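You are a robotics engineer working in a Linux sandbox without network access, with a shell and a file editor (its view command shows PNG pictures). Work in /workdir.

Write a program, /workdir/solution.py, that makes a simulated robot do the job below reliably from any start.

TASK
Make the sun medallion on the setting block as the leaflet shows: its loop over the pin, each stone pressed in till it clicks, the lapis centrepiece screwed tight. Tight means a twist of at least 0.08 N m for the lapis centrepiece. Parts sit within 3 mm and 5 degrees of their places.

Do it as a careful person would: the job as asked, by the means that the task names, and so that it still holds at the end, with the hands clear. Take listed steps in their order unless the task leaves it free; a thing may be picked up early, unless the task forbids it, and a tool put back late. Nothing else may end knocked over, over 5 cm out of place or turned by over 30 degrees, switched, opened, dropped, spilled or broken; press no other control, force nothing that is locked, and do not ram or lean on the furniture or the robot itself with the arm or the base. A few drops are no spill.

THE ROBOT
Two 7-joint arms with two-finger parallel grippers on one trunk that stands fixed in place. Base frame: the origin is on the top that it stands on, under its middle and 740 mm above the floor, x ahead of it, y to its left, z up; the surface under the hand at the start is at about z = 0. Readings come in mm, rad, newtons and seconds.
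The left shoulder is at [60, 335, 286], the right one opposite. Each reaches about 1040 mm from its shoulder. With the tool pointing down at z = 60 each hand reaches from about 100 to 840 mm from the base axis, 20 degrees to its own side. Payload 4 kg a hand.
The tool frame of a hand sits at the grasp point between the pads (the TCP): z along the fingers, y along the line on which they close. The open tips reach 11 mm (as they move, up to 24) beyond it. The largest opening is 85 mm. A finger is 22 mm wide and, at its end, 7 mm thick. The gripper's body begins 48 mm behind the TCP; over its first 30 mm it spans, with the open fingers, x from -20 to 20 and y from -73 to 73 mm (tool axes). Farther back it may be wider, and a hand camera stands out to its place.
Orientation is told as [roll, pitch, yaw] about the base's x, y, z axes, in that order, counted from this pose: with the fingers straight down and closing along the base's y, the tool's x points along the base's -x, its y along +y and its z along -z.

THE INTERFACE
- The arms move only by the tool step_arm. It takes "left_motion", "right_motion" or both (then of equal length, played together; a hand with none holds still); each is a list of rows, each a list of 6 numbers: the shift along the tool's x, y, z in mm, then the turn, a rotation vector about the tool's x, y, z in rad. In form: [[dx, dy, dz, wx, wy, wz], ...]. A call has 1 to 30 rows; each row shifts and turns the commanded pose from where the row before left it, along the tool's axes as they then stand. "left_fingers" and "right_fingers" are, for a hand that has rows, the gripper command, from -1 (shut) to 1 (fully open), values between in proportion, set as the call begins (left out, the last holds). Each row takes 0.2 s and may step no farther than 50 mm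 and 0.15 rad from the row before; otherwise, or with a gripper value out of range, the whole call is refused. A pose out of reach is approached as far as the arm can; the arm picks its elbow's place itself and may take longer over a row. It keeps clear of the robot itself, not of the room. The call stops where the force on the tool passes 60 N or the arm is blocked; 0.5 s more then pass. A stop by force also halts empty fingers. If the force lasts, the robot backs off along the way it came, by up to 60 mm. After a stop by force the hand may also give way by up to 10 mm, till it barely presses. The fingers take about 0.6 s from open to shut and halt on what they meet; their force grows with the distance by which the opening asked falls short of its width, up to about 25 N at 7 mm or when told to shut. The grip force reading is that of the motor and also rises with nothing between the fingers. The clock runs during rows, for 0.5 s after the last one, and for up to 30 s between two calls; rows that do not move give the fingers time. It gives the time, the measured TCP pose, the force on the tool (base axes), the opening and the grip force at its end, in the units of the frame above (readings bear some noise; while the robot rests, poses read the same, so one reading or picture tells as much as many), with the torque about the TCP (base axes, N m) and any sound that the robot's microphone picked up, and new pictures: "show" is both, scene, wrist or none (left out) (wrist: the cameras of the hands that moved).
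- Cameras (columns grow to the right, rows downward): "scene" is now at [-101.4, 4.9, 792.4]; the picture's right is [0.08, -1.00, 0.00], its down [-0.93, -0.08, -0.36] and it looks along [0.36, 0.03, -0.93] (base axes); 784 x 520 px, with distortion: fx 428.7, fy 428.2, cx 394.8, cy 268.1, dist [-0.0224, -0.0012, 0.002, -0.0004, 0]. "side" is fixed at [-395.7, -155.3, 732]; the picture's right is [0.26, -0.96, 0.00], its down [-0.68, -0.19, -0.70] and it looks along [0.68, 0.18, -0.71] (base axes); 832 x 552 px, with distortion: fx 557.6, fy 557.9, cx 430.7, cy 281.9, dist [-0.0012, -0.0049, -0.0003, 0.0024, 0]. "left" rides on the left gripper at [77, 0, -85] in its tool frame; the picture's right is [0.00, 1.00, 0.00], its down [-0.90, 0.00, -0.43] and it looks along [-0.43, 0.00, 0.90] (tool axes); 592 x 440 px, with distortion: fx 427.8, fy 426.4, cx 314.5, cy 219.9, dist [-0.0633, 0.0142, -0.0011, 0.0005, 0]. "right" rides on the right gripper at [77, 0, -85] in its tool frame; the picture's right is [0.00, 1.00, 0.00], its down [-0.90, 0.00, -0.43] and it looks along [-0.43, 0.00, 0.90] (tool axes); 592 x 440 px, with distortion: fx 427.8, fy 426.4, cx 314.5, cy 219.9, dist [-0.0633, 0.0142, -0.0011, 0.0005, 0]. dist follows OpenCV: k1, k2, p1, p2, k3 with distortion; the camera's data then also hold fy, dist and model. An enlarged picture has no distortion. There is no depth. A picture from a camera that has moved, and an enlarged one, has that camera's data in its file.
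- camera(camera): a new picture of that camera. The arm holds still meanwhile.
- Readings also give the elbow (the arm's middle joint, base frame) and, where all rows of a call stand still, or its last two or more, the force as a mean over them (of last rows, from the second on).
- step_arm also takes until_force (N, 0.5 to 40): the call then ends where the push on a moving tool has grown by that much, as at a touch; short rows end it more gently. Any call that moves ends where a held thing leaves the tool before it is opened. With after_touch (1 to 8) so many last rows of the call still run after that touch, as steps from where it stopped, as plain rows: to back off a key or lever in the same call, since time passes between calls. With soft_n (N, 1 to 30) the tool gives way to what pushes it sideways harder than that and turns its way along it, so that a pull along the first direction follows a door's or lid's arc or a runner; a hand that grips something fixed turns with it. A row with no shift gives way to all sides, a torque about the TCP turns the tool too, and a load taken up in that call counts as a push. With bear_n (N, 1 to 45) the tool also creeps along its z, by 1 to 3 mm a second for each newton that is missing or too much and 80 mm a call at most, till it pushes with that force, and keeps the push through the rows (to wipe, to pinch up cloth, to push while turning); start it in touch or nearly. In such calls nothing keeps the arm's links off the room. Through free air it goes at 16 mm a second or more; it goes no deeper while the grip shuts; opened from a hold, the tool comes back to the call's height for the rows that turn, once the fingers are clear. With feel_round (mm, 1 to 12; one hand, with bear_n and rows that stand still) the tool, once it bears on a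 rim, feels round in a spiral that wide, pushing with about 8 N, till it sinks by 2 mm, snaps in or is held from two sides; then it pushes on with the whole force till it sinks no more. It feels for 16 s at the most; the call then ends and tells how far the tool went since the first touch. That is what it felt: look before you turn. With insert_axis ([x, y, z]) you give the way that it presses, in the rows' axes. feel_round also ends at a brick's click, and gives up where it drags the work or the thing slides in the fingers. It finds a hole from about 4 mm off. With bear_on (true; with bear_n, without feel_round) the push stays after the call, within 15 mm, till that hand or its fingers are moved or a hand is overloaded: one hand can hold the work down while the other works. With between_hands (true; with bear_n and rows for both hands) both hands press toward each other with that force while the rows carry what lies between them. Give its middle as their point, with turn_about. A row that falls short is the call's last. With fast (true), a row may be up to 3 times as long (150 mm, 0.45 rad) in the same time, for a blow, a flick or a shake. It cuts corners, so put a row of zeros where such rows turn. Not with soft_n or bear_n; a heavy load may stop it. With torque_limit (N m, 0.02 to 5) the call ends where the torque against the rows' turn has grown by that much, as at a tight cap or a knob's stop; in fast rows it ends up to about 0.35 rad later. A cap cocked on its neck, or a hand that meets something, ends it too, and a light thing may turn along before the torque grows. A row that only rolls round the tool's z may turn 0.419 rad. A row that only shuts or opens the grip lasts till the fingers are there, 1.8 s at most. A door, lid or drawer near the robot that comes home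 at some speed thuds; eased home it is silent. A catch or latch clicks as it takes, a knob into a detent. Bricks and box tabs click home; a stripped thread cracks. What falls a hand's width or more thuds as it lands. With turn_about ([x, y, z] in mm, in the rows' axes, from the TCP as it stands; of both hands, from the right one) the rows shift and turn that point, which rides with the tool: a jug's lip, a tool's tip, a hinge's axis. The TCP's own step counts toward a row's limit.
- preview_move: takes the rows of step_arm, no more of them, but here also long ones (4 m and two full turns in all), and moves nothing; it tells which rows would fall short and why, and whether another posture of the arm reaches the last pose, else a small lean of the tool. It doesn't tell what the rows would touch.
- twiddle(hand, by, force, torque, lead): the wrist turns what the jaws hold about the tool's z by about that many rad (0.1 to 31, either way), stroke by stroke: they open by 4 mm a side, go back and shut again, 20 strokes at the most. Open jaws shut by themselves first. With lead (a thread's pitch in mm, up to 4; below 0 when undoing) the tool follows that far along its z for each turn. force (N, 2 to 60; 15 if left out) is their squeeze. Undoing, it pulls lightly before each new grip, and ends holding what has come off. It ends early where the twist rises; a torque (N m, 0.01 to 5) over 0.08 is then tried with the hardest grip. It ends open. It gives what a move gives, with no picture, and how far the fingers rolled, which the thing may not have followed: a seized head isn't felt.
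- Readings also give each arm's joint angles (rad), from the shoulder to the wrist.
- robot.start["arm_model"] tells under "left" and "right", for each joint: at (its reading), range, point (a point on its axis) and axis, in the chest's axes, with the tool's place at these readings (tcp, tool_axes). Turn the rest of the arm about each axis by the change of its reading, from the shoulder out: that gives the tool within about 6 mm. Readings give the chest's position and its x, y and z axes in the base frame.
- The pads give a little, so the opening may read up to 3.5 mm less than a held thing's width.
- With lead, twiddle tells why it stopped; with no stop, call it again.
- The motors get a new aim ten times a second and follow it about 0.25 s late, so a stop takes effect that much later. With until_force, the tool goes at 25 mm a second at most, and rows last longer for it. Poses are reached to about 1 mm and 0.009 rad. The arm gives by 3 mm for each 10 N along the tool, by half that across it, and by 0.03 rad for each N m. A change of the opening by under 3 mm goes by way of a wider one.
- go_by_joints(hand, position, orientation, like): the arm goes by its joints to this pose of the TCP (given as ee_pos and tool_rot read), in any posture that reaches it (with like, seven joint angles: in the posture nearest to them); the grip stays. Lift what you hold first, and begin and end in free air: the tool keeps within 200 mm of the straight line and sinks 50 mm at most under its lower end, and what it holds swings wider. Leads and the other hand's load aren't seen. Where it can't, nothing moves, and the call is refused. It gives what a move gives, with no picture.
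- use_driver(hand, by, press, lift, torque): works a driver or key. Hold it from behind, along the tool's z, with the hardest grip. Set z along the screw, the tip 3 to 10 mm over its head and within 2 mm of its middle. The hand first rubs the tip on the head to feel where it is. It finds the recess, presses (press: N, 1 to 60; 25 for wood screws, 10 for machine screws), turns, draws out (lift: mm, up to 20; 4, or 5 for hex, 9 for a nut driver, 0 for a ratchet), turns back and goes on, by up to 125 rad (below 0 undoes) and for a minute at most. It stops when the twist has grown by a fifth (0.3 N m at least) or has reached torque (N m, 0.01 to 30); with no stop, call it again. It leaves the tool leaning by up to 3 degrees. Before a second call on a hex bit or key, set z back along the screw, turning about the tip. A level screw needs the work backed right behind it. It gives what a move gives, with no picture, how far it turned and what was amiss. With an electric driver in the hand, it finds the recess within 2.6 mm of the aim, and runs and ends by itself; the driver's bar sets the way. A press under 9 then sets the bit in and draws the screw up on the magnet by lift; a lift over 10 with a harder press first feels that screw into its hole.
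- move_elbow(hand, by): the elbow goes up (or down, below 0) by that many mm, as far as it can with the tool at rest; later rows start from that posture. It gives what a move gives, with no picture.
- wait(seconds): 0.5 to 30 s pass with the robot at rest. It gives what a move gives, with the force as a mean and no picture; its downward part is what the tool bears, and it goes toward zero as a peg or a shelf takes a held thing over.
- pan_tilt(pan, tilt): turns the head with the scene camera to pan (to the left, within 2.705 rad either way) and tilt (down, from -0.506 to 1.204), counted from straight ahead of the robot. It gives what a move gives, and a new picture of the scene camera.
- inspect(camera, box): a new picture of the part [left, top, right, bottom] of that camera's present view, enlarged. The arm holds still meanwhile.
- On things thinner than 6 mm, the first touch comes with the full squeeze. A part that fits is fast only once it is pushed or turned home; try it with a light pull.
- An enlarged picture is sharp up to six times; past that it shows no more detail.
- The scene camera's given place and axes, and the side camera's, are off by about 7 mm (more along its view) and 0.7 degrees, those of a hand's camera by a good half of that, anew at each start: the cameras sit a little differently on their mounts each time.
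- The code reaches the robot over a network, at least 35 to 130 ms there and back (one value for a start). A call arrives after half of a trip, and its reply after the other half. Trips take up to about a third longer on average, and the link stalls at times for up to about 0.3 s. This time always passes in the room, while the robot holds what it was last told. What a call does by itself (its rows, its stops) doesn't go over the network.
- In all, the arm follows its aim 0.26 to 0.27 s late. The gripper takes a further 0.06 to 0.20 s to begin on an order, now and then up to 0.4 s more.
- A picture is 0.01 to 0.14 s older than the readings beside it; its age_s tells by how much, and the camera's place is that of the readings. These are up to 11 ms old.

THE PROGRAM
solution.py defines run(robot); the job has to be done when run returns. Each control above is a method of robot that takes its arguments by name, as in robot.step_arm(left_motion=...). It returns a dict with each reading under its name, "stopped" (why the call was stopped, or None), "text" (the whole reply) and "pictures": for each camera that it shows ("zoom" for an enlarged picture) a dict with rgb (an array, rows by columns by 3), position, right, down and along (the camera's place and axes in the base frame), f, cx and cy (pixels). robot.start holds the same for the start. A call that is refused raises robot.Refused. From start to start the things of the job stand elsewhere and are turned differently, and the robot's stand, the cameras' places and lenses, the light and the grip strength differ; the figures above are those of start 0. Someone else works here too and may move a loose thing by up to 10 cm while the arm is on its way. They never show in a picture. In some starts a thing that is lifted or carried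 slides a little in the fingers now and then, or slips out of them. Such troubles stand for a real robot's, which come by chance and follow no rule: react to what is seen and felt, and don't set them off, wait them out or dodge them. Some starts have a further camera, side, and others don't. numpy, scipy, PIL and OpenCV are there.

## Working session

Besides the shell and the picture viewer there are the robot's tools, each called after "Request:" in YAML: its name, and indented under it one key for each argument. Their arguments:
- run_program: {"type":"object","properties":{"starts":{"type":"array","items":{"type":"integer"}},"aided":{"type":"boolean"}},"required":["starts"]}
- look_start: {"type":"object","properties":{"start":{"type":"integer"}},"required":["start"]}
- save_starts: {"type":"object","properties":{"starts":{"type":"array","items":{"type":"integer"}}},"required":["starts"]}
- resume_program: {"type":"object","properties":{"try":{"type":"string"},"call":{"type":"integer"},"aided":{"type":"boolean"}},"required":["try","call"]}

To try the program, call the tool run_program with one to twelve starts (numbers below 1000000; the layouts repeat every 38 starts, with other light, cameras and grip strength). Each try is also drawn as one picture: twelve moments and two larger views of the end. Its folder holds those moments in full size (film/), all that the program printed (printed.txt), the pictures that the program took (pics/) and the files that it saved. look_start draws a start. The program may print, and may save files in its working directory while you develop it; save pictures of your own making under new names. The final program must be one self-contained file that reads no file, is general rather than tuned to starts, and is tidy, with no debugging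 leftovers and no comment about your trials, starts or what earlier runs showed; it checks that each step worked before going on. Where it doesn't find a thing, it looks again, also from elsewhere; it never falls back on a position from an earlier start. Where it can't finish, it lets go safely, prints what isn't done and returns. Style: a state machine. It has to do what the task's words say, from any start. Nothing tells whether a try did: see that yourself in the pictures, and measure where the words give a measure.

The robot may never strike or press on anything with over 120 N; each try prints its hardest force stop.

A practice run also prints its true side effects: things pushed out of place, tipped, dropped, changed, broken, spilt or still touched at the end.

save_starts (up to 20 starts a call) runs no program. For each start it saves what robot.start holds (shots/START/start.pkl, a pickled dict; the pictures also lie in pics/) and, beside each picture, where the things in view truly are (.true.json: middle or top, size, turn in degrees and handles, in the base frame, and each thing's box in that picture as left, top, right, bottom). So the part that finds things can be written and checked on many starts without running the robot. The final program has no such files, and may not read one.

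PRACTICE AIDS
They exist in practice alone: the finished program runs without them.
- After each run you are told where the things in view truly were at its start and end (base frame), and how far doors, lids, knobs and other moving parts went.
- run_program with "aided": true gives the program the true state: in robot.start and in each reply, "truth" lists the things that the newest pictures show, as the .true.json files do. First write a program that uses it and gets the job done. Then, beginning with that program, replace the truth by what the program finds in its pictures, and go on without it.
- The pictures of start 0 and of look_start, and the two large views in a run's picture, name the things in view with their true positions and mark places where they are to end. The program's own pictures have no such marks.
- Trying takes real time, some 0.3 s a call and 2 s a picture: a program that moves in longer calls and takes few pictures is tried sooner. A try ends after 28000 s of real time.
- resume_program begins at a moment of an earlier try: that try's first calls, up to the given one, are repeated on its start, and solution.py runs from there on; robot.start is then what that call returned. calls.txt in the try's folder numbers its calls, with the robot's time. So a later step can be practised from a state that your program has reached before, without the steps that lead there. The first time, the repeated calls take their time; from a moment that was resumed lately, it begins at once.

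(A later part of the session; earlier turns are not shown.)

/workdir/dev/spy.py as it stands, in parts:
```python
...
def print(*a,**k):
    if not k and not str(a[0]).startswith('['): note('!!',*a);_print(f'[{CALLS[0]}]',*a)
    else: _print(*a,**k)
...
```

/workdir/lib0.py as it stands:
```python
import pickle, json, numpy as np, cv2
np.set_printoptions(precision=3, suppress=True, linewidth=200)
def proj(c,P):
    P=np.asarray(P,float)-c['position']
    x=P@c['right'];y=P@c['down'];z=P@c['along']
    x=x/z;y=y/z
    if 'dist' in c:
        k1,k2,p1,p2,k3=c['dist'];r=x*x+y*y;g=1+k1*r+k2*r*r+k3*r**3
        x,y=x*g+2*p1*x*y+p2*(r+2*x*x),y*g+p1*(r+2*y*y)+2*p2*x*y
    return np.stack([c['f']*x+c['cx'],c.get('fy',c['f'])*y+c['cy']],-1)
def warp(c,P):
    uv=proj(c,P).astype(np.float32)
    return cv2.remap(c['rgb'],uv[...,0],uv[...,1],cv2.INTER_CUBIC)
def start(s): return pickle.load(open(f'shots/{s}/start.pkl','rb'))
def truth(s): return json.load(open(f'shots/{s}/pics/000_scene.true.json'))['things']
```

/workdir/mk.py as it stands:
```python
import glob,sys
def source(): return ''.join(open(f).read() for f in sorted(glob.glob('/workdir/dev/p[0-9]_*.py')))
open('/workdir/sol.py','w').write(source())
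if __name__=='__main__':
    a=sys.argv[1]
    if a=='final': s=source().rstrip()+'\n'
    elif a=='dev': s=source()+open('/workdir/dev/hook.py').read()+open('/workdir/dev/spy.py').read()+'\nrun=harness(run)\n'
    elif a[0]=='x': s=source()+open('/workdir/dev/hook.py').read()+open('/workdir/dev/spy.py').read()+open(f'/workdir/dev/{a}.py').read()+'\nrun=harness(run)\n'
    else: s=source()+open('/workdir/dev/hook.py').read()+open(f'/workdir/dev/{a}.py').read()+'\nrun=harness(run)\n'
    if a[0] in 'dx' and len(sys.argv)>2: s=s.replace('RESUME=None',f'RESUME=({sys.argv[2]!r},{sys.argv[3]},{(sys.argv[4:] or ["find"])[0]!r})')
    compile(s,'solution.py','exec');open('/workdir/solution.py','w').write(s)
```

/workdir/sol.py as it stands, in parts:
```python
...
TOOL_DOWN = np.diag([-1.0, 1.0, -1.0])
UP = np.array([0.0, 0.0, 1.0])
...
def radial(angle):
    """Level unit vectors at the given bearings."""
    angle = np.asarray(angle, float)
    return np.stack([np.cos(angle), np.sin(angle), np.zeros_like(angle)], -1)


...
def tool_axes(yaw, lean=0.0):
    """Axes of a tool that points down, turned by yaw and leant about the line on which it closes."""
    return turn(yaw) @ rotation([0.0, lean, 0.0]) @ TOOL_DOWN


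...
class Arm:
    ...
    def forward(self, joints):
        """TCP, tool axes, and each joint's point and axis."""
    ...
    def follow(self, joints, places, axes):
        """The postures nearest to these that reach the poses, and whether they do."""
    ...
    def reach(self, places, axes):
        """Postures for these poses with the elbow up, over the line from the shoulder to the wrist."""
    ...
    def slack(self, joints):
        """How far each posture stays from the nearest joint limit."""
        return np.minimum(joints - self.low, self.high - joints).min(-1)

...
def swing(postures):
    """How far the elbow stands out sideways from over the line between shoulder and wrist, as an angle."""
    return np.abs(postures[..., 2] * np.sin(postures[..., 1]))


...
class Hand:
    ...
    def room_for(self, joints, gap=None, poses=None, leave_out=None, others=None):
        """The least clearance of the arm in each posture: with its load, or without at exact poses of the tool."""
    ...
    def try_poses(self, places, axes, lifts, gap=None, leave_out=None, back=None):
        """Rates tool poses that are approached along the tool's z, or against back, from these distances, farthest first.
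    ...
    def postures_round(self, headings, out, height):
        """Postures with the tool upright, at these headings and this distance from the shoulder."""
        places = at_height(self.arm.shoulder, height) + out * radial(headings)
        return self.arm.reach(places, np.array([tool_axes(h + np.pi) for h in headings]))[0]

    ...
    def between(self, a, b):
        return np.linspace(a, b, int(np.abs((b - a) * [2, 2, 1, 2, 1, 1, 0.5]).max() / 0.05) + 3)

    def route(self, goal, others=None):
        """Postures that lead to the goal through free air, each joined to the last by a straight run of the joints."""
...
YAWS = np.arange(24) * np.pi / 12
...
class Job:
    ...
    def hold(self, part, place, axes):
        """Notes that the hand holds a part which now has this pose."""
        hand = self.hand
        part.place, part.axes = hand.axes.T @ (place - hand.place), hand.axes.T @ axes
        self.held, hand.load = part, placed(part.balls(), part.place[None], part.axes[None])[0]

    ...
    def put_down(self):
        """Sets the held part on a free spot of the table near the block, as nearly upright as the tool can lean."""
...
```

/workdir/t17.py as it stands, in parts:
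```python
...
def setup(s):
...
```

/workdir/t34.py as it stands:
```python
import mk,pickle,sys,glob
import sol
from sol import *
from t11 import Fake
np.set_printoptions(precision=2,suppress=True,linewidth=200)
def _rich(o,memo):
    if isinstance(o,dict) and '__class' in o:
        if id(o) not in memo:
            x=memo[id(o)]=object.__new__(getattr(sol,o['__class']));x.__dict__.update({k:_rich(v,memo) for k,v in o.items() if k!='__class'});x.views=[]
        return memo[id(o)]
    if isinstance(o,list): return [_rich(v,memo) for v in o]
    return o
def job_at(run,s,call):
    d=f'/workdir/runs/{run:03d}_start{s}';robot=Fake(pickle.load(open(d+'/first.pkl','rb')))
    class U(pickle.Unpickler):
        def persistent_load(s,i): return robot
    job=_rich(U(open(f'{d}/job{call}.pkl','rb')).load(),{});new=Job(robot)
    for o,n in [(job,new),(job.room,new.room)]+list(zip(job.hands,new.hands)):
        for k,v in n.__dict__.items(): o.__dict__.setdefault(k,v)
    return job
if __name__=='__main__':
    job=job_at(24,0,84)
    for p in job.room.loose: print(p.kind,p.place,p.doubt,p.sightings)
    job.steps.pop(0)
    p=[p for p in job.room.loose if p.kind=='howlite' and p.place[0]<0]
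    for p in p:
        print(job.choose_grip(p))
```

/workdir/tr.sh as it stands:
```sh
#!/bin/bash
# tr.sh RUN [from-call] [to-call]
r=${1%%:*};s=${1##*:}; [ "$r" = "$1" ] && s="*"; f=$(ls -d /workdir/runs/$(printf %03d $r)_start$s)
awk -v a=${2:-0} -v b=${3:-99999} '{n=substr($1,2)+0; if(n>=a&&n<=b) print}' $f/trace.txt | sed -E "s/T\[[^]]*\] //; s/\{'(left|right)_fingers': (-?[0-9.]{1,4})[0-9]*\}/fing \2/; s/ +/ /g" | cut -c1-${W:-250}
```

Request:
run_program:
  starts: [76,80,82,84,88,92,93,96,97,105,110,111]

```text
start 76: the program ran to its end; ended at 479 s after 193 calls; force stops 0; side effects: none; picture: runs/041_start76/film.png
truly, at the start (base frame, mm): brass sun plate middle [306.0, 257.0, 10.0], turned -35.0 degrees; carnelian stone middle [164.0, 55.0, 7.0], turned 174.0 degrees; carnelian stone middle [139.0, -226.0, 7.0], turned 55.0 degrees; howlite stone middle [-111.0, -10.0, 7.0], turned -24.0 degrees; howlite stone middle [345.0, 89.0, 7.0], turned 174.0 degrees; turquoise stone middle [154.0, -279.0, 7.0], turned -158.0 degrees; turquoise stone middle [214.0, -47.0, 7.0], turned -6.0 degrees; amethyst stone middle [137.0, -68.0, 7.0], turned 160.0 degrees; amethyst stone middle [241.0, -76.0, 7.0], turned 67.0 degrees; lapis centrepiece middle [102.0, 171.0, 10.0], turned -88.0 degrees; leaflet middle [419.0, -133.0, 133.0], turned -134.0 degrees
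truly, at the end (base frame, mm): brass sun plate middle [283.0, 22.0, 56.0], turned -135.0 degrees; carnelian stone middle [317.0, 8.0, 56.0], turned 144.0 degrees; carnelian stone middle [297.0, -12.0, 56.0], turned 28.0 degrees; howlite stone middle [-147.0, -21.0, 7.0], turned -23.0 degrees; howlite stone middle [317.0, 36.0, 56.0], turned -126.0 degrees; turquoise stone middle [154.0, -279.0, 7.0], turned -158.0 degrees; turquoise stone middle [214.0, -47.0, 7.0], turned -6.0 degrees; amethyst stone middle [137.0, -68.0, 7.0], turned 160.0 degrees; amethyst stone middle [241.0, -76.0, 7.0], turned 67.0 degrees; lapis centrepiece middle [102.0, 171.0, 10.0], turned -88.0 degrees
[42] Setback: the right hand didn't get there: stopped in row 5 (right hand): the held thing left the tool; the commanded pose is now the measured one
[96] Setback: the carnelian isn't where it was
[156] Setback: the left arm finds no free way
[156] Setback: the left arm finds no free way
[169] Setback: the left arm finds no free way
[171] Setback: the left arm finds no free way
[172] Setback: the left arm finds no free way
[173] Setback: the left arm finds no free way
[174] Setback: the left arm finds no free way
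[175] Setback: the left arm finds no free way
[176] Setback: the left arm finds no free way
[177] Setback: the left arm finds no free way
[178] Setback: the left arm finds no free way
[179] Setback: the left arm finds no free way
[180] Setback: the left arm finds no free way
[181] Setback: the left arm finds no free way
[182] Setback: the left arm finds no free way
[183] Setback: the left arm finds no free way
[184] Setback: the left arm finds no free way
[185] Setback: the left arm finds no free way
[186] Setback: the left arm finds no free way
[187] Setback: the left arm finds no free way
[188] Setback: the left arm finds no free way
[188] Stopping: too much went wrong
[191] Not done: howlite, turquoise, turquoise, amethyst, amethyst, lapis
[193] calls 193 pics 44 sim 478.5 real 558 cpu 121

start 80: the program ran to its end; ended at 533 s after 223 calls; force stops 0; side effects: none; picture: runs/041_start80/film.png
truly, at the start (base frame, mm): brass sun plate middle [266.0, 386.0, 10.0], turned -158.0 degrees; carnelian stone middle [214.0, -238.0, 7.0], turned -72.0 degrees; carnelian stone middle [92.0, 42.0, 7.0], turned 70.0 degrees; howlite stone middle [230.0, -22.0, 7.0], turned 111.0 degrees; howlite stone middle [350.0, -127.0, 7.0], turned 110.0 degrees; turquoise stone middle [195.0, -169.0, 7.0], turned 154.0 degrees; turquoise stone middle [243.0, -108.0, 7.0], turned -49.0 degrees; amethyst stone middle [262.0, -235.0, 7.0], turned -35.0 degrees; amethyst stone middle [175.0, -28.0, 7.0], turned -36.0 degrees; lapis centrepiece middle [221.0, 187.0, 10.0], turned -16.0 degrees; leaflet middle [490.0, 86.0, 133.0], turned -92.0 degrees
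truly, at the end (base frame, mm): brass sun plate middle [286.0, 66.0, 56.0], turned -91.0 degrees; carnelian stone middle [319.0, 51.0, 56.0], turned -118.0 degrees; carnelian stone middle [319.0, 79.0, 56.0], turned 47.0 degrees; howlite stone middle [300.0, 99.0, 56.0], turned -176.0 degrees; howlite stone middle [299.0, 32.0, 56.0], turned 162.0 degrees; turquoise stone middle [271.0, 32.0, 56.0], turned 93.0 degrees; turquoise stone middle [272.0, 100.0, 56.0], turned -35.0 degrees; amethyst stone middle [251.0, 52.0, 56.0], turned 17.0 degrees; amethyst stone middle [252.0, 80.0, 56.0], turned 53.0 degrees; lapis centrepiece middle [285.0, 66.0, 69.0], turned -1.0 degrees
[222] The medallion is finished.
[223] calls 223 pics 50 sim 532.7 real 496 cpu 24

start 82: the program ran to its end; ended at 508 s after 220 calls; force stops 0; side effects: none; picture: runs/041_start82/film.png
truly, at the start (base frame, mm): brass sun plate middle [255.0, 420.0, 10.0], turned -157.0 degrees; carnelian stone middle [212.0, -2.0, 7.0], turned 139.0 degrees; carnelian stone middle [141.0, 205.0, 7.0], turned -130.0 degrees; howlite stone middle [310.0, -84.0, 7.0], turned -46.0 degrees; howlite stone middle [192.0, 162.0, 7.0], turned -65.0 degrees; turquoise stone middle [80.0, -119.0, 7.0], turned -124.0 degrees; turquoise stone middle [81.0, -231.0, 7.0], turned -9.0 degrees; amethyst stone middle [301.0, -36.0, 7.0], turned 77.0 degrees; amethyst stone middle [306.0, 250.0, 7.0], turned 2.0 degrees; lapis centrepiece middle [123.0, 151.0, 10.0], turned -11.0 degrees; leaflet middle [486.0, 115.0, 133.0], turned -90.0 degrees
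truly, at the end (base frame, mm): brass sun plate middle [286.0, 116.0, 56.0], turned -90.0 degrees; carnelian stone middle [319.0, 102.0, 56.0], turned 84.0 degrees; carnelian stone middle [319.0, 130.0, 56.0], turned 155.0 degrees; howlite stone middle [299.0, 149.0, 56.0], turned 29.0 degrees; howlite stone middle [299.0, 82.0, 56.0], turned -12.0 degrees; turquoise stone middle [271.0, 149.0, 56.0], turned -139.0 degrees; turquoise stone middle [271.0, 82.0, 56.0], turned -64.0 degrees; amethyst stone middle [252.0, 102.0, 56.0], turned 129.0 degrees; amethyst stone middle [252.0, 130.0, 56.0], turned -64.0 degrees; lapis centrepiece middle [285.0, 116.0, 69.0], turned -25.0 degrees
[78] Setback: the carnelian isn't where it was
[219] The medallion is finished.
[220] calls 220 pics 50 sim 508.4 real 480 cpu 23

start 84: the program ran to its end; ended at 535 s after 232 calls; force stops 0; side effects: none; picture: runs/041_start84/film.png
truly, at the start (base frame, mm): brass sun plate middle [269.0, 304.0, 10.0], turned 76.0 degrees; carnelian stone middle [144.0, 98.0, 7.0], turned 83.0 degrees; carnelian stone middle [279.0, -75.0, 7.0], turned -129.0 degrees; howlite stone middle [149.0, -6.0, 7.0], turned -1.0 degrees; howlite stone middle [213.0, 114.0, 7.0], turned 27.0 degrees; turquoise stone middle [285.0, 22.0, 7.0], turned 95.0 degrees; turquoise stone middle [219.0, -45.0, 7.0], turned 79.0 degrees; amethyst stone middle [239.0, 62.0, 7.0], turned 29.0 degrees; amethyst stone middle [336.0, 2.0, 7.0], turned 83.0 degrees; lapis centrepiece middle [278.0, 454.0, 10.0], turned -83.0 degrees; leaflet middle [478.0, 101.0, 133.0], turned -92.0 degrees
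truly, at the end (base frame, mm): brass sun plate middle [285.0, 165.0, 56.0], turned -89.0 degrees; carnelian stone middle [319.0, 180.0, 56.0], turned 53.0 degrees; carnelian stone middle [319.0, 152.0, 56.0], turned -1.0 degrees; howlite stone middle [299.0, 199.0, 56.0], turned 35.0 degrees; howlite stone middle [299.0, 132.0, 56.0], turned 63.0 degrees; turquoise stone middle [271.0, 131.0, 56.0], turned 35.0 degrees; turquoise stone middle [271.0, 199.0, 56.0], turned 80.0 degrees; amethyst stone middle [251.0, 179.0, 56.0], turned -8.0 degrees; amethyst stone middle [251.0, 151.0, 56.0], turned 128.0 degrees; lapis centrepiece middle [285.0, 165.0, 69.0], turned 108.0 degrees
[107] Setback: the fingers met something on the way to the howlite
[231] The medallion is finished.
[232] calls 232 pics 52 sim 534.8 real 501 cpu 26

start 88: the program ran to its end; ended at 492 s after 201 calls; force stops 0; side effects: none; picture: runs/041_start88/film.png
truly, at the start (base frame, mm): brass sun plate middle [291.0, 327.0, 10.0], turned 59.0 degrees; carnelian stone middle [258.0, 166.0, 7.0], turned -108.0 degrees; carnelian stone middle [294.0, -85.0, 7.0], turned -52.0 degrees; howlite stone middle [126.0, -115.0, 7.0], turned 68.0 degrees; howlite stone middle [228.0, -103.0, 7.0], turned -95.0 degrees; turquoise stone middle [144.0, -49.0, 7.0], turned -95.0 degrees; turquoise stone middle [119.0, 60.0, 7.0], turned 74.0 degrees; amethyst stone middle [208.0, -171.0, 7.0], turned -135.0 degrees; amethyst stone middle [120.0, 181.0, 7.0], turned -34.0 degrees; lapis centrepiece middle [34.0, 196.0, 10.0], turned -61.0 degrees; leaflet middle [478.0, -36.0, 133.0], turned -86.0 degrees
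truly, at the end (base frame, mm): brass sun plate middle [285.0, 65.0, 56.0], turned -89.0 degrees; carnelian stone middle [319.0, 52.0, 56.0], turned -153.0 degrees; carnelian stone middle [319.0, 79.0, 56.0], turned -96.0 degrees; howlite stone middle [299.0, 32.0, 56.0], turned 151.0 degrees; howlite stone middle [299.0, 99.0, 56.0], turned -20.0 degrees; turquoise stone middle [271.0, 31.0, 56.0], turned -154.0 degrees; turquoise stone middle [271.0, 99.0, 56.0], turned 120.0 degrees; amethyst stone middle [252.0, 51.0, 56.0], turned 143.0 degrees; amethyst stone middle [251.0, 79.0, 56.0], turned 87.0 degrees; lapis centrepiece middle [285.0, 65.0, 69.0], turned -89.0 degrees
[200] The medallion is finished.
[201] calls 201 pics 44 sim 491.7 real 466 cpu 20

start 92: the program ran to its end; ended at 494 s after 200 calls; force stops 0; side effects: none; picture: runs/041_start92/film.png
truly, at the start (base frame, mm): brass sun plate middle [383.0, 408.0, 10.0], turned 92.0 degrees; carnelian stone middle [296.0, -112.0, 7.0], turned -77.0 degrees; carnelian stone middle [148.0, 249.0, 7.0], turned 169.0 degrees; howlite stone middle [375.0, 291.0, 7.0], turned 100.0 degrees; howlite stone middle [254.0, -85.0, 7.0], turned -23.0 degrees; turquoise stone middle [312.0, 28.0, 7.0], turned 137.0 degrees; turquoise stone middle [214.0, -126.0, 7.0], turned 112.0 degrees; amethyst stone middle [187.0, -28.0, 7.0], turned 100.0 degrees; amethyst stone middle [252.0, 53.0, 7.0], turned -15.0 degrees; lapis centrepiece middle [247.0, 240.0, 10.0], turned -12.0 degrees; leaflet middle [513.0, 93.0, 133.0], turned -90.0 degrees
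truly, at the end (base frame, mm): brass sun plate middle [335.0, 165.0, 56.0], turned -91.0 degrees; carnelian stone middle [368.0, 151.0, 56.0], turned 43.0 degrees; carnelian stone middle [368.0, 178.0, 56.0], turned 123.0 degrees; howlite stone middle [349.0, 198.0, 56.0], turned 17.0 degrees; howlite stone middle [348.0, 131.0, 56.0], turned -15.0 degrees; turquoise stone middle [320.0, 131.0, 56.0], turned 76.0 degrees; turquoise stone middle [321.0, 199.0, 56.0], turned -129.0 degrees; amethyst stone middle [301.0, 151.0, 56.0], turned 151.0 degrees; amethyst stone middle [301.0, 179.0, 56.0], turned 74.0 degrees; lapis centrepiece middle [335.0, 165.0, 69.0], turned 123.0 degrees
[199] The medallion is finished.
[200] calls 200 pics 45 sim 494.2 real 451 cpu 20

start 93: the program ran to its end; ended at 567 s after 242 calls; force stops 0; side effects: none; picture: runs/041_start93/film.png
truly, at the start (base frame, mm): brass sun plate middle [217.0, 376.0, 10.0], turned 159.0 degrees; carnelian stone middle [188.0, -226.0, 7.0], turned -166.0 degrees; carnelian stone middle [131.0, -48.0, 7.0], turned 145.0 degrees; howlite stone middle [119.0, 59.0, 7.0], turned -54.0 degrees; howlite stone middle [206.0, -84.0, 7.0], turned -150.0 degrees; turquoise stone middle [288.0, -12.0, 7.0], turned 115.0 degrees; turquoise stone middle [18.0, -135.0, 7.0], turned 177.0 degrees; amethyst stone middle [307.0, -71.0, 7.0], turned 44.0 degrees; amethyst stone middle [172.0, 188.0, 7.0], turned 59.0 degrees; lapis centrepiece middle [73.0, 238.0, 10.0], turned -69.0 degrees; leaflet middle [434.0, 191.0, 133.0], turned -88.0 degrees
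truly, at the end (base frame, mm): brass sun plate middle [236.0, 115.0, 56.0], turned -90.0 degrees; carnelian stone middle [269.0, 101.0, 56.0], turned 178.0 degrees; carnelian stone middle [269.0, 129.0, 56.0], turned 54.0 degrees; howlite stone middle [249.0, 149.0, 56.0], turned 22.0 degrees; howlite stone middle [249.0, 81.0, 56.0], turned -99.0 degrees; turquoise stone middle [221.0, 149.0, 56.0], turned -125.0 degrees; turquoise stone middle [221.0, 81.0, 56.0], turned -124.0 degrees; amethyst stone middle [201.0, 101.0, 56.0], turned 111.0 degrees; amethyst stone middle [202.0, 129.0, 56.0], turned -10.0 degrees; lapis centrepiece middle [235.0, 115.0, 69.0], turned 162.0 degrees; leaflet middle [434.0, 191.0, 133.0], turned -88.0 degrees
[41] Setback: no hand can look from several sides
[241] The medallion is finished.
[242] calls 242 pics 55 sim 567.0 real 525 cpu 25

start 96: the program ran to its end; ended at 532 s after 212 calls; force stops 0; side effects: none; picture: runs/041_start96/film.png
truly, at the start (base frame, mm): brass sun plate middle [265.0, 461.0, 10.0], turned 105.0 degrees; carnelian stone middle [334.0, -16.0, 7.0], turned 14.0 degrees; carnelian stone middle [240.0, -31.0, 7.0], turned -46.0 degrees; howlite stone middle [83.0, 57.0, 7.0], turned -9.0 degrees; howlite stone middle [269.0, 262.0, 7.0], turned -41.0 degrees; turquoise stone middle [182.0, 100.0, 7.0], turned 105.0 degrees; turquoise stone middle [302.0, 69.0, 7.0], turned -116.0 degrees; amethyst stone middle [226.0, -129.0, 7.0], turned -64.0 degrees; amethyst stone middle [145.0, -128.0, 7.0], turned -39.0 degrees; lapis centrepiece middle [137.0, 143.0, 10.0], turned -107.0 degrees; leaflet middle [474.0, 174.0, 133.0], turned -89.0 degrees
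truly, at the end (base frame, mm): brass sun plate middle [286.0, 166.0, 56.0], turned -90.0 degrees; carnelian stone middle [319.0, 152.0, 56.0], turned -16.0 degrees; carnelian stone middle [319.0, 180.0, 56.0], turned 14.0 degrees; howlite stone middle [300.0, 132.0, 56.0], turned 112.0 degrees; howlite stone middle [300.0, 199.0, 56.0], turned 4.0 degrees; turquoise stone middle [272.0, 199.0, 56.0], turned 119.0 degrees; turquoise stone middle [272.0, 132.0, 56.0], turned -71.0 degrees; amethyst stone middle [252.0, 152.0, 56.0], turned -101.0 degrees; amethyst stone middle [252.0, 180.0, 56.0], turned 95.0 degrees; lapis centrepiece middle [286.0, 166.0, 69.0], turned -17.0 degrees
[211] The medallion is finished.
[212] calls 212 pics 47 sim 531.6 real 505 cpu 22

start 97: the program ran to its end; ended at 675 s after 289 calls; force stops 0; side effects: none; picture: runs/041_start97/film.png
truly, at the start (base frame, mm): brass sun plate middle [104.0, 193.0, 10.0], turned 179.0 degrees; carnelian stone middle [139.0, -136.0, 7.0], turned -177.0 degrees; carnelian stone middle [216.0, -92.0, 7.0], turned 35.0 degrees; howlite stone middle [-75.0, -202.0, 7.0], turned -111.0 degrees; howlite stone middle [91.0, -43.0, 7.0], turned -138.0 degrees; turquoise stone middle [226.0, -137.0, 7.0], turned -61.0 degrees; turquoise stone middle [239.0, -293.0, 7.0], turned 73.0 degrees; amethyst stone middle [186.0, -212.0, 7.0], turned -22.0 degrees; amethyst stone middle [202.0, 115.0, 7.0], turned 32.0 degrees; lapis centrepiece middle [-65.0, 64.0, 10.0], turned 24.0 degrees; leaflet middle [380.0, 14.0, 133.0], turned -87.0 degrees
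truly, at the end (base frame, mm): brass sun plate middle [185.0, 15.0, 56.0], turned -89.0 degrees; carnelian stone middle [219.0, 29.0, 56.0], turned -131.0 degrees; carnelian stone middle [219.0, 1.0, 56.0], turned 36.0 degrees; howlite stone middle [199.0, 49.0, 56.0], turned -51.0 degrees; howlite stone middle [95.0, 12.0, 7.0], turned -143.0 degrees; turquoise stone middle [226.0, -137.0, 7.0], turned -61.0 degrees; turquoise stone middle [239.0, -293.0, 7.0], turned 73.0 degrees; amethyst stone middle [186.0, -212.0, 7.0], turned -22.0 degrees; amethyst stone middle [202.0, 115.0, 7.0], turned 32.0 degrees; lapis centrepiece middle [-65.0, 64.0, 10.0], turned 24.0 degrees
[84] Setback: the howlite isn't where it was
[89] Setback: there is no room to grip the howlite
[93] Setback: there is no room to grip the howlite
[178] Setback: there is no room to grip the howlite
[182] Setback: there is no room to grip the howlite
[289] Stopping: no howlite was found
[289] Not done: howlite, turquoise, turquoise, amethyst, amethyst, lapis
[289] calls 289 pics 96 sim 670.5 real 643 cpu 105

start 105: the program ran to its end; ended at 448 s after 192 calls; force stops 0; side effects: none; picture: runs/041_start105/film.png
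truly, at the start (base frame, mm): brass sun plate middle [380.0, 297.0, 10.0], turned -67.0 degrees; carnelian stone middle [176.0, -38.0, 7.0], turned -38.0 degrees; carnelian stone middle [258.0, 227.0, 7.0], turned -79.0 degrees; howlite stone middle [4.0, -139.0, 7.0], turned 29.0 degrees; howlite stone middle [169.0, 53.0, 7.0], turned -165.0 degrees; turquoise stone middle [186.0, -103.0, 7.0], turned -17.0 degrees; turquoise stone middle [238.0, -60.0, 7.0], turned 61.0 degrees; amethyst stone middle [156.0, -176.0, 7.0], turned -47.0 degrees; amethyst stone middle [276.0, 129.0, 7.0], turned 120.0 degrees; lapis centrepiece middle [335.0, 137.0, 10.0], turned 103.0 degrees; leaflet middle [438.0, -109.0, 133.0], turned -135.0 degrees
truly, at the end (base frame, mm): brass sun plate middle [283.0, 21.0, 56.0], turned -135.0 degrees; carnelian stone middle [297.0, -12.0, 56.0], turned -83.0 degrees; carnelian stone middle [317.0, 8.0, 56.0], turned -139.0 degrees; howlite stone middle [270.0, -12.0, 56.0], turned 97.0 degrees; howlite stone middle [317.0, 36.0, 56.0], turned 98.0 degrees; turquoise stone middle [250.0, 7.0, 56.0], turned -77.0 degrees; turquoise stone middle [297.0, 56.0, 56.0], turned 166.0 degrees; amethyst stone middle [249.0, 35.0, 56.0], turned -9.0 degrees; amethyst stone middle [269.0, 55.0, 56.0], turned 38.0 degrees; lapis centrepiece middle [283.0, 22.0, 69.0], turned -152.0 degrees
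[191] The medallion is finished.
[192] calls 192 pics 44 sim 448.4 real 441 cpu 20

start 110: the program ran to its end; ended at 522 s after 211 calls; force stops 0; side effects: none; picture: runs/041_start110/film.png
truly, at the start (base frame, mm): brass sun plate middle [263.0, 375.0, 10.0], turned -6.0 degrees; carnelian stone middle [281.0, 11.0, 7.0], turned -178.0 degrees; carnelian stone middle [385.0, -139.0, 7.0], turned -174.0 degrees; howlite stone middle [181.0, 218.0, 7.0], turned -100.0 degrees; howlite stone middle [180.0, -86.0, 7.0], turned -110.0 degrees; turquoise stone middle [259.0, 67.0, 7.0], turned 4.0 degrees; turquoise stone middle [322.0, 77.0, 7.0], turned -177.0 degrees; amethyst stone middle [215.0, 207.0, 7.0], turned -78.0 degrees; amethyst stone middle [314.0, -69.0, 7.0], turned -78.0 degrees; lapis centrepiece middle [193.0, 133.0, 10.0], turned 143.0 degrees; leaflet middle [470.0, 138.0, 133.0], turned -91.0 degrees
truly, at the end (base frame, mm): brass sun plate middle [286.0, 165.0, 56.0], turned -90.0 degrees; carnelian stone middle [319.0, 179.0, 56.0], turned -162.0 degrees; carnelian stone middle [320.0, 152.0, 56.0], turned 156.0 degrees; howlite stone middle [300.0, 199.0, 56.0], turned -85.0 degrees; howlite stone middle [300.0, 132.0, 56.0], turned -49.0 degrees; turquoise stone middle [272.0, 199.0, 56.0], turned 126.0 degrees; turquoise stone middle [272.0, 132.0, 56.0], turned -147.0 degrees; amethyst stone middle [252.0, 151.0, 56.0], turned -121.0 degrees; amethyst stone middle [252.0, 179.0, 56.0], turned 12.0 degrees; lapis centrepiece middle [286.0, 165.0, 69.0], turned 69.0 degrees
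[210] The medallion is finished.
[211] calls 211 pics 47 sim 522.0 real 467 cpu 23

start 111: the program ran to its end; ended at 563 s after 253 calls; force stops 0; side effects: none; picture: runs/041_start111/film.png
truly, at the start (base frame, mm): brass sun plate middle [252.0, 278.0, 10.0], turned -46.0 degrees; carnelian stone middle [-94.0, -126.0, 7.0], turned 92.0 degrees; carnelian stone middle [237.0, 30.0, 7.0], turned -1.0 degrees; howlite stone middle [-36.0, -189.0, 7.0], turned 115.0 degrees; howlite stone middle [139.0, -145.0, 7.0], turned -174.0 degrees; turquoise stone middle [299.0, 2.0, 7.0], turned 160.0 degrees; turquoise stone middle [88.0, -71.0, 7.0], turned 39.0 degrees; amethyst stone middle [129.0, -7.0, 7.0], turned 155.0 degrees; amethyst stone middle [20.0, -131.0, 7.0], turned -52.0 degrees; lapis centrepiece middle [390.0, 119.0, 10.0], turned -18.0 degrees; leaflet middle [354.0, -191.0, 133.0], turned -135.0 degrees
truly, at the end (base frame, mm): brass sun plate middle [213.0, -49.0, 56.0], turned -135.0 degrees; carnelian stone middle [226.0, -83.0, 56.0], turned -6.0 degrees; carnelian stone middle [246.0, -63.0, 56.0], turned 6.0 degrees; howlite stone middle [198.0, -83.0, 56.0], turned 107.0 degrees; howlite stone middle [246.0, -35.0, 56.0], turned -100.0 degrees; turquoise stone middle [227.0, -15.0, 56.0], turned 130.0 degrees; turquoise stone middle [179.0, -63.0, 56.0], turned -20.0 degrees; amethyst stone middle [199.0, -15.0, 56.0], turned -145.0 degrees; amethyst stone middle [179.0, -35.0, 56.0], turned -8.0 degrees; lapis centrepiece middle [212.0, -49.0, 69.0], turned 87.0 degrees; leaflet middle [354.0, -191.0, 133.0], turned -135.0 degrees
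[60] Setback: the fingers met something on the way to the carnelian
[252] The medallion is finished.
[253] calls 253 pics 64 sim 562.6 real 555 cpu 37
```

```bash
cd /workdir && W=190 ./tr.sh 41:76 128 178 | grep -v "step_\|pic "; echo; W=190 ./tr.sh 41:97 76 95 | grep -v "step_\|pic "
```

```text
[128] > find_gems ((howlite [343.96 88.59 0. ]))
[128] > choose_grip left [343.96 88.59 29.38] [ 0. 0. -135.] gap 27.0
[128] == grasp ('howlite', 67.5)
[130] > pose_gem ([344.76 88.88 7.5 ] [0. 0. 1.] 0.846 howlite)
[133] == carry_gem ('howlite', 67.5)
[134] go_by l t267.1 p[315.8, 35.4, 109.5] r[0.004, 0.002, -1.302] F[-0.7, -0.4, 0.1] g15.9/24.0 q7 -2.683 
[134] == press_stone ('howlite', 67.5)
[136] > fit_plate ([283.31 21.28 46. ] [ 0. 0. -44.57] 0.705)
[136] > fit_gem ([315.89 35.3 66.1 ] 0.51)
[136] > misfit [0.94 0.16 0. ]
[138] > foot_height 2.70
[140] == look_from_head ('howlite', -67.5) True
[141] go_by l t279.5 p[185.1, 298.0, 440.0] r[0.002, -0.002, -1.503] F[0.2, -0.5, 0.7] g21.7/0.0 q7 -2.014 
[142] > find_leaflet [350.87 -61.25 0. ] -44.1
[142] > find_gems ((amethyst [244.35 -74.87 0. ]) (amethyst [141.1 -67.53 0. ]) (lapis [105.02 169.57 0. ]) (turquoise [ 159.83 -277.28 0. ]) (turquoise [216.5 -45.35 0. ]))
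[143] > find_gems ((amethyst [243.25 -72.11 0. ]) (turquoise [215.5 -45.75 0. ]))
[144] > find_gems ((amethyst [140.42 -65.64 0. ]) (lapis [104.21 169.6 0. ]) (turquoise [216.1 -45.84 0. ]))
[145] > find_gems ((amethyst [243.31 -75.4 0. ]) (turquoise [215.51 -45.91 0. ]))
[146] > find_gems ((amethyst [244.14 -75.51 0. ]) (amethyst [140.64 -68.01 0. ]) (turquoise [ 159.2 -277.95 0. ]) (turquoise [216.13 -45.87 0. ]))
[146] == peer_at ('howlite', -67.5) [368.05 -6.9 0. ]
[147] go_by l t288.4 p[375.9, 5.8, 158.3] r[-0.004, 0.004, -2.093] F[-0.1, -0.1, 0.0] g21.7/0.1 q7 -1.84 
[148] > find_gems ()
[148] == peer_at ('howlite', -67.5) [99.31 6.51 0. ]
[149] go_by l t291.1 p[113.5, 7.1, 158.7] r[0.001, 0.005, 3.14] F[0.7, 0.0, 0.4] g21.7/0.1 q7 -1.414 
[150] > find_gems ((amethyst [137.43 -68.45 0. ]) (lapis [100.12 173.44 0. ]))
[150] == peer_at ('howlite', -67.5) [594.25 22.01 0. ]
[151] go_by l t295.0 p[401.8, 165.3, 329.9] r[-0.002, -0.002, -2.379] F[-0.3, 0.4, -0.6] g21.7/0.0 q7 -1.204 
[152] go_by l t297.9 p[635.5, 93.1, 136.2] r[-0.002, -0.454, -2.091] F[0.6, 0.9, -0.5] g21.7/0.1 q7 -1.189 
[153] > find_gems ()
[153] == peer_at ('howlite', -67.5) [-56.21 -8.05 0. ]
[154] go_by l t301.5 p[401.9, 164.8, 329.6] r[0.0, -0.002, -2.391] F[0.0, -0.7, -0.5] g21.7/0.0 q7 -1.201 
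[155] go_by l t305.6 p[-56.8, -89.9, 136.4] r[-0.005, -0.452, 1.573] F[1.1, -0.7, -0.5] g21.7/0.2 q7 -0.209 
[156] > find_gems ((howlite [-111.46 -7.23 0. ]))
[156] == approach ('howlite', -67.5)
[156] > choose_grip left [-125.24 -5.42 27.79] [ 0. -20.05 -7.5 ] gap 24.0
[156] !! Setback: the left arm finds no free way
[156] == recover ('howlite', -67.5)
[156] == approach ('howlite', -67.5)
[156] > choose_grip left [-125.24 -5.42 27.79] [ 0. -20.05 -7.5 ] gap 24.0
[156] !! Setback: the left arm finds no free way
[156] == recover ('howlite', -67.5)
[156] == approach ('howlite', -67.5)
[156] > choose_grip left [-124.88 -10.82 27.79] [ 0. -20.05 15. ] gap 24.0
[157] go_by l t320.5 p[87.4, -48.9, 330.1] r[0.002, -0.002, 1.857] F[0.1, -0.4, -0.9] g21.7/0.0 q7 -0.206 
[158] go_by l t322.8 p[1.5, 128.5, 260.3] r[-0.004, 0.003, 1.487] F[0.7, 0.6, 0.9] g21.7/0.0 q7 -0.194 
[159] go_by l t325.6 p[-114.5, 212.7, 259.9] r[-0.003, -0.002, 0.784] F[-0.1, -0.7, 0.3] g21.7/0.1 q7 -0.209 
[160] go_by l t328.6 p[-150.9, -18.2, 102.3] r[0.0, -0.35, 0.265] F[0.2, -0.1, 0.2] g21.7/0.0 q7 0.497 
[161] > find_gems ((howlite [-107.12 -10.09 0. ]))
[161] > choose_grip left [-122.51 -14.21 27.8 ] [ 0. -28.65 15. ] gap 24.0
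[162] go_by l t331.3 p[-159.6, -24.5, 97.8] r[-0.002, -0.501, 0.26] F[0.1, 0.1, -0.3] g21.7/0.1 q7 0.457 
[163] > find_gems ((howlite [-106.21 -9.79 0. ]))
[163] > choose_grip left [-121.6 -13.91 27.8 ] [ 0. -28.65 15. ] gap 24.0
[163] == grasp ('howlite', -67.5)
[165] > pose_gem ([-109.41 -10.3 7.5 ] [0. 0. 1.] 0.67 howlite)
[169] == put_down ('howlite', -67.5)
[169] !! Setback: the left arm finds no free way
[169] == recover ('howlite', -67.5)
[171] == put_down ('howlite', -67.5)
[171] !! Setback: the left arm finds no free way
[171] == recover ('howlite', -67.5)
[172] == put_down ('howlite', -67.5)
[172] !! Setback: the left arm finds no free way
[172] == recover ('howlite', -67.5)
[173] == put_down ('howlite', -67.5)
[173] !! Setback: the left arm finds no free way
[173] == recover ('howlite', -67.5)
[174] == put_down ('howlite', -67.5)
[174] !! Setback: the left arm finds no free way
[174] == recover ('howlite', -67.5)
[175] == put_down ('howlite', -67.5)
[175] !! Setback: the left arm finds no free way
[175] == recover ('howlite', -67.5)
[176] == put_down ('howlite', -67.5)
[176] !! Setback: the left arm finds no free way
[176] == recover ('howlite', -67.5)
[177] == put_down ('howlite', -67.5)
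[177] !! Setback: the left arm finds no free way
[177] == recover ('howlite', -67.5)
[178] == put_down ('howlite', -67.5)
[178] !! Setback: the left arm finds no free way
[178] == recover ('howlite', -67.5)

[76] > fit_plate ([185.07 14.08 46. ] [0. 0. 0.69] 0.891)
[76] > fit_gem ([218.72 -1.34 66.4 ] 0.883)
[76] > misfit [0.14 1.9 0. ]
[78] > foot_height 3.10
[80] == approach ('howlite', 67.5)
[80] > choose_grip left [ 90.17 -49.18 28.9 ] [ 0. -11.46 90. ] gap 26.0
[81] go_by l t175.0 p[89.9, -65.5, 107.0] r[-0.004, -0.199, 1.572] F[0.9, -0.4, 0.4] g21.6/0.0 q7 0.072 
[82] > find_gems ((howlite [ 91.49 -40.14 0. ]))
[82] > choose_grip left [ 91.49 -44.92 28.9 ] [ 0. -11.46 90. ] gap 26.0
[82] == grasp ('howlite', 67.5)
[84] > pose_gem ([ 86.98 -32.65 7.5 ] [0. 0. 1.] 0.152 howlite)
[84] !! Setback: the howlite isn't where it was
[84] == recover ('howlite', 67.5)
[85] == peer_at ('howlite', 67.5) [ 85.46 -45.4 0. ]
[86] go_by l t181.5 p[85.9, -60.1, 158.3] r[-0.003, -0.004, 1.574] F[0.7, 0.0, 0.6] g25.6/0.0 q7 0.058 
[87] > find_gems ((turquoise [ 225.6 -135.22 0. ]) (howlite [94.94 13.47 0. ]))
[87] == approach ('howlite', 67.5)
[87] > choose_grip None
[87] == peer_at ('howlite', 67.5) [94.94 13.47 0. ]
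[88] go_by l t184.2 p[94.7, -0.7, 159.2] r[-0.003, 0.005, 1.572] F[0.3, 0.4, -0.3] g25.6/0.0 q7 0.113 
[89] > find_gems ((howlite [95.38 12.91 0. ]))
[89] > choose_grip None
[89] !! Setback: there is no room to grip the howlite
[89] == recover ('howlite', 67.5)
[89] == peer_at ('howlite', 67.5) [85.17 14.6 0. ]
[90] go_by l t188.3 p[92.5, 1.6, 158.8] r[-0.002, 0.002, 2.091] F[0.1, -0.3, 0.1] g25.6/0.0 q7 -0.431 
[91] > find_gems ((amethyst [201.49 118.85 0. ]) (howlite [94.21 13.06 0. ]))
[91] == approach ('howlite', 67.5)
[91] > choose_grip None
[91] == peer_at ('howlite', 67.5) [94.21 13.06 0. ]
[92] go_by l t192.4 p[94.1, -1.1, 158.2] r[-0.003, 0.0, 1.569] F[0.8, 0.0, -0.5] g25.6/0.1 q7 0.11 
[93] > find_gems ((howlite [94.9 12.67 0. ]))
[93] > choose_grip None
[93] !! Setback: there is no room to grip the howlite
[93] == recover ('howlite', 67.5)
[93] == peer_at ('howlite', 67.5) [85.17 14.6 0. ]
[94] go_by l t196.5 p[92.5, 1.5, 158.3] r[-0.002, 0.002, 2.094] F[0.0, 0.7, 0.4] g25.6/0.0 q7 -0.428 
[95] > find_gems ((amethyst [201.38 118.58 0. ]) (howlite [94.11 12.71 0. ]))
[95] == peer_at ('howlite', 67.5) [45.07 34.41 0. ]
```

View /workdir/runs/041_start97/film.png

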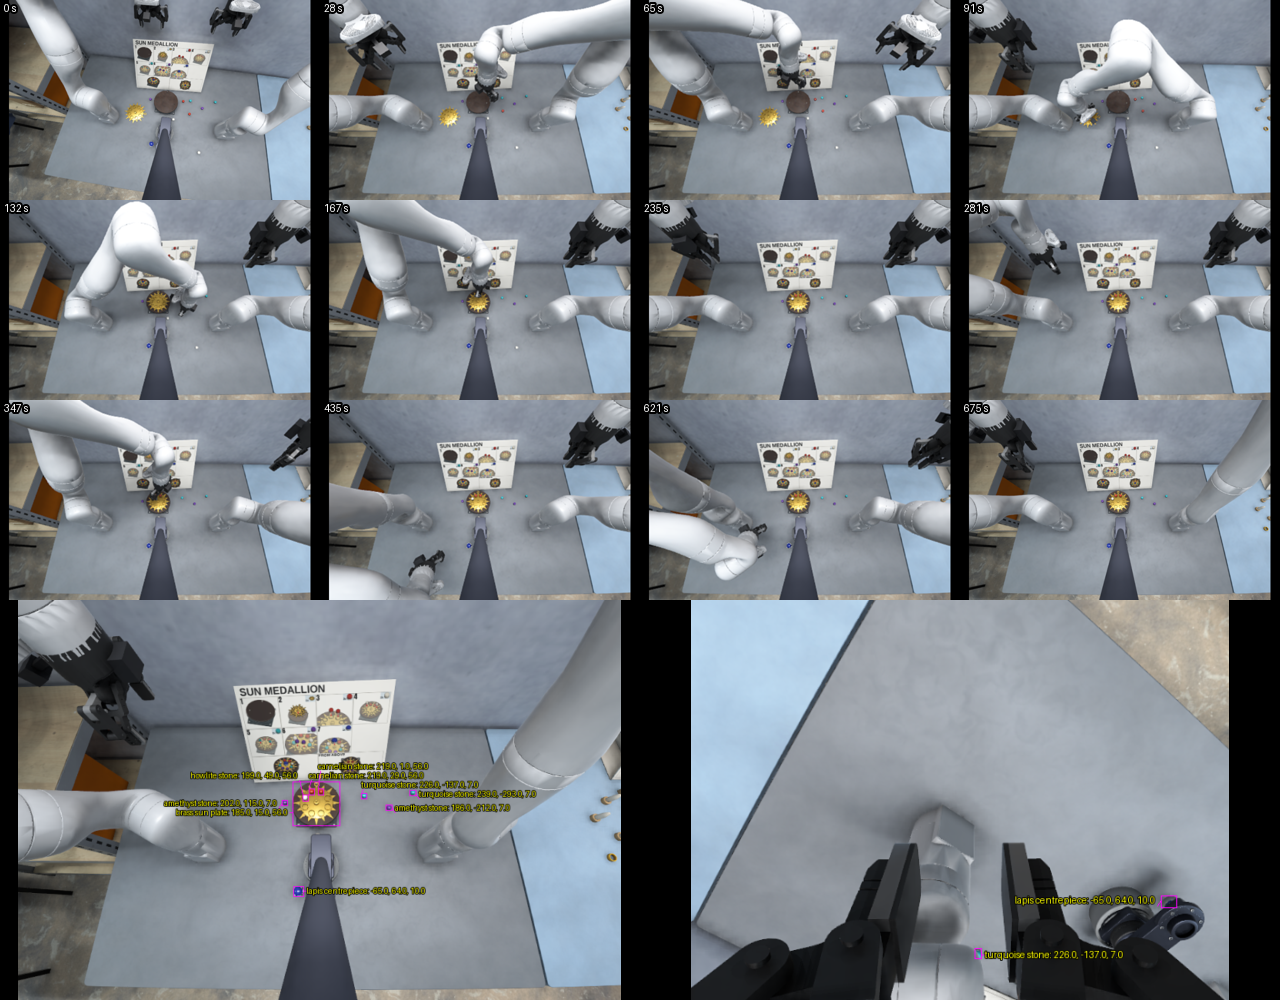

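```bash
cd /workdir && W=170 ./tr.sh 41:76 163 172 | grep "step_"; cat > t59.py <<'E'
from t34 import *
import time
job=job_at(41,76,156);h=job.hand=job.hands[0];room=job.room
def pose(p,r): return np.array(p),Rotation.from_euler('xyz',r).as_matrix()@TOOL_DOWN
way=[pose([87.4, -48.9, 330.1],[0.002, -0.002, 1.857]),pose([1.5, 128.5, 260.3],[-0.004, 0.003, 1.487]),pose([-114.5, 212.7, 259.9],[-0.003, -0.002, 0.784]),pose([-150.9, -18.2, 102.3],[0.0, -0.35, 0.265]),pose([-159.6, -24.5, 97.8],[-0.002, -0.501, 0.26])]
h.visited=[h.arm.reach(*w)[0][0] for w in way];h.refused=[]
part=[p for p in room.loose if p.kind=='howlite'][0];room.loose.remove(part)
h.gap=15.9;h.place,h.axes=pose([-124.8,-14.4,27.8],[0,-0.5,0.26]);job.hold(part,np.array([-109.4,-10.3,0]),np.eye(3))
h.place,h.axes=pose([-162,-24.5,98],[0,-0.5,0.26]);h.joints=h.arm.follow(h.visited[-1],h.place,h.axes)[0][0];h.aim,h.aim_axes=h.place,h.axes
print(h.joints,h.room_for(h.joints),h.room_for(np.array(h.visited)))
for a,b in zip([h.joints]+h.visited[::-1],h.visited[::-1]): print(b,h.room_for(h.between(a,b)).min())
def travel(p,a,q,r=0):
    print('goal',p,q,h.room_for(q));t=time.time()
    try: print(np.array(h.route(q)))
    except NoWay as e: print(e)
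    print(time.time()-t);sys.exit()
h.travel=travel;job.put_down()
E
python3 t59.py
```

```text
[164] step_ l t334.4 p[-130.6, -16.3, 44.5] r[0.0, -0.503, 0.26] F[0.0, -0.3, -0.9] g23.7/0.0 q7 0.431 fing -0.43 
[166] step_ l t336.1 p[-133.9, -17.5, 44.6] r[0.0, -0.503, 0.26] F[0.3, 0.4, -0.8] g23.7/0.0 q7 0.429 
[167] step_ l t338.7 p[-124.8, -14.6, 27.5] r[0.0, -0.503, 0.26] F[-0.9, 0.1, -0.1] g23.7/0.0 q7 0.421 {'until_force': 4.0} 
[168] step_ l t340.9 p[-124.9, -14.6, 27.4] r[0.0, -0.503, 0.26] F[0.6, -0.3, 0.6] g15.9/23.9 q7 0.421 fing -1.0 
[169] step_ l t342.9 p[-161.4, -23.9, 97.6] r[0.0, -0.503, 0.258] F[-0.7, -0.1, -0.1] g15.9/23.9 q7 0.452 
[170] step_ l t348.9 p[-161.2, -24.0, 97.7] r[0.0, -0.503, 0.26] F[0.0, 1.1, -0.1] g15.9/24.1 q7 0.452 fing -1.0 
[171] step_ l t349.9 p[-162.6, -25.0, 115.0] r[0.0, -0.501, 0.26] F[0.2, 0.3, -0.4] g15.9/24.6 q7 0.459 
[172] step_ l t355.4 p[-162.4, -24.8, 114.6] r[0.0, -0.502, 0.26] F[0.5, 0.3, 0.1] g15.9/23.5 q7 0.459 fing -1.0 
[2.38 0.8  0.1  1.5  0.21 1.27 0.49] [27.72] [ 86.76  29.19 107.82  19.2   25.69]
[2.37 0.8  0.1  1.51 0.21 1.27 0.49] 25.692523006785606
[2.32 0.68 0.09 1.67 0.17 1.09 0.54] 19.19520400684371
[ 2.63 -0.18  0.07  2.18  0.02  1.15 -0.21] 16.553198583425008
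[ 1.94 -0.19  0.07  2.18  0.02  1.14 -0.22] 17.861821160530496
[ 1.51  0.17  0.02  1.59 -0.01  1.38 -0.2 ] 16.400789771765012
goal [152.06 -20.11 107.8 ] [1.5  0.72 0.07 1.65 0.14 1.25 0.3 ] [32.38]
the left arm finds no free way
5.100311279296875
```

```bash
cd /workdir && cat > t60.py <<'E'
from t17 import *
import sol
def route(self, goal, variant, others=None):
        ends = np.array([self.joints, goal])
        need = min(14.0, self.room_for(ends, others=others).min() - 2.5)
        def free(a, b):
            way = self.between(a, b)
            tcp = self.arm.forward(way)[0]
            return tcp[:, 2].min() > min(tcp[0, 2], tcp[-1, 2]) - 25 and self.room_for(way, others=others).min() > need
        if free(*ends): return [goal],0
        tcp, axes, _, _ = self.arm.forward(ends)
        shifts=[60 * UP, 150 * UP, 260 * UP, -70 * axes[:, :, 2]]
        if variant>=3: shifts+=list(70*radial(YAWS[::4])+30*UP)
        stops = [self.arm.follow(ends, tcp + shift, axes)[0] for shift in shifts]
        headings = -self.arm.side * np.linspace(-0.6, 2.9, 11)
        stops += [self.postures_round(headings, *shape) for shape in ((130, 440), (210, 260), (300, 180), (380, 330))]
        stops = np.concatenate(stops + [np.reshape(self.visited, (-1, 7))])
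        stops = np.concatenate([np.c_[stops[:, :6], np.full(len(stops), roll)] for roll in ends[:, 6]])
        stops = stops[(self.arm.slack(stops) > 0.05) & (self.room_for(stops, others=others) > need + 4)]
        nodes = np.r_[ends, stops]
        costs = np.abs(nodes[:, None] - nodes).max(-1) + 0.3 * np.abs(nodes[:, None] - nodes)[..., :6].sum(-1) + 0.4
        checked = set();bad=np.zeros(len(nodes))
        for it in range(400):
            c=costs
            if variant==1: c=costs**(1+it/100)
            if variant>=2: c=costs+0.25*(bad[:,None]+bad)*np.array([[(a,b) not in checked for b in range(len(nodes))] for a in range(len(nodes))]) if 0 else costs+0.25*(bad[:,None]+bad)*un if it else costs
            if it==0: un=np.ones_like(costs)
            before = dijkstra(c, indices=1, return_predecessors=True)[1]
            if before[0] < 0: break
            path = [0]
            while path[-1] != 1: path.append(before[path[-1]])
            for a, b in zip(path, path[1:]):
                if (a, b) not in checked and not free(nodes[a], nodes[b]):
                    costs[a, b] = costs[b, a] = np.inf;bad[[a,b]]+=1
                    break
                checked.add((a, b));un[a,b]=un[b,a]=0
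            else:
                return list(nodes[path[1:]]),it
        return None,it
if __name__=='__main__':
  rng=np.random.default_rng(int(sys.argv[1]));R=[]
  for s in [[0,21,35,8],[29,17,4,1]][int(sys.argv[1])]:
    job=setup(s);room=job.room
    for h in job.hands:
        h.gap=16.;h.visited=[]
        P=np.c_[rng.uniform(-250,500,1500),rng.uniform(-400,400,1500),rng.uniform(95,140,1500)]
        A=np.array([tool_axes(rng.uniform(0,7),rng.choice([0,0,0.35,-0.35,0.5,-0.5,1.15])) for _ in P])
        q,c=h.try_poses(P,A,[0]);ok=(c>6)&(swing(q)<0.7)
        near=np.flatnonzero(ok&(c<30));al=np.flatnonzero(ok)
        for k in range(7):
            h.joints=q[rng.choice(near)];g=q[rng.choice(al)];row=[]
            for v in range(4):
                t=time.time();w,it=route(h,g,v);row+=[len(w) if w else 0,it,time.time()-t]
            R.append(row)
  R=np.array(R).reshape(len(R),-1,3)
  print('fail',(R[:,:,0]==0).sum(0),'of',len(R),'legs',[R[R[:,v,0]>0,v,0].mean().round(2) for v in range(4)],'time',R[:,:,2].mean(0))
  print(R[(R[:,:,0]==0).any(1)][:,:,:2].reshape(-1,8))
E
(python3 t60.py 0 > /tmp/a0 & sleep 3; python3 t60.py 1 > /tmp/a1; wait); cat /tmp/a0 /tmp/a1
```

```text
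fail [1 1 1 0] of 56 legs [np.float64(1.75), np.float64(2.15), np.float64(2.31), np.float64(2.27)] time [0.4 0.3 0.2 0.3]
[[ 0. 92.  0. 92.  0. 92.  2.  4.]]
fail [3 2 2 1] of 56 legs [np.float64(1.87), np.float64(2.46), np.float64(2.43), np.float64(2.42)] time [0.7 0.4 0.3 0.3]
[[  0.  86.   0.  86.   0.  86.   0.  92.]
 [  0.  89.   0.  89.   0.  89.   2.   4.]
 [  0. 399.   8.  85.   7.  98.   6. 123.]]
```

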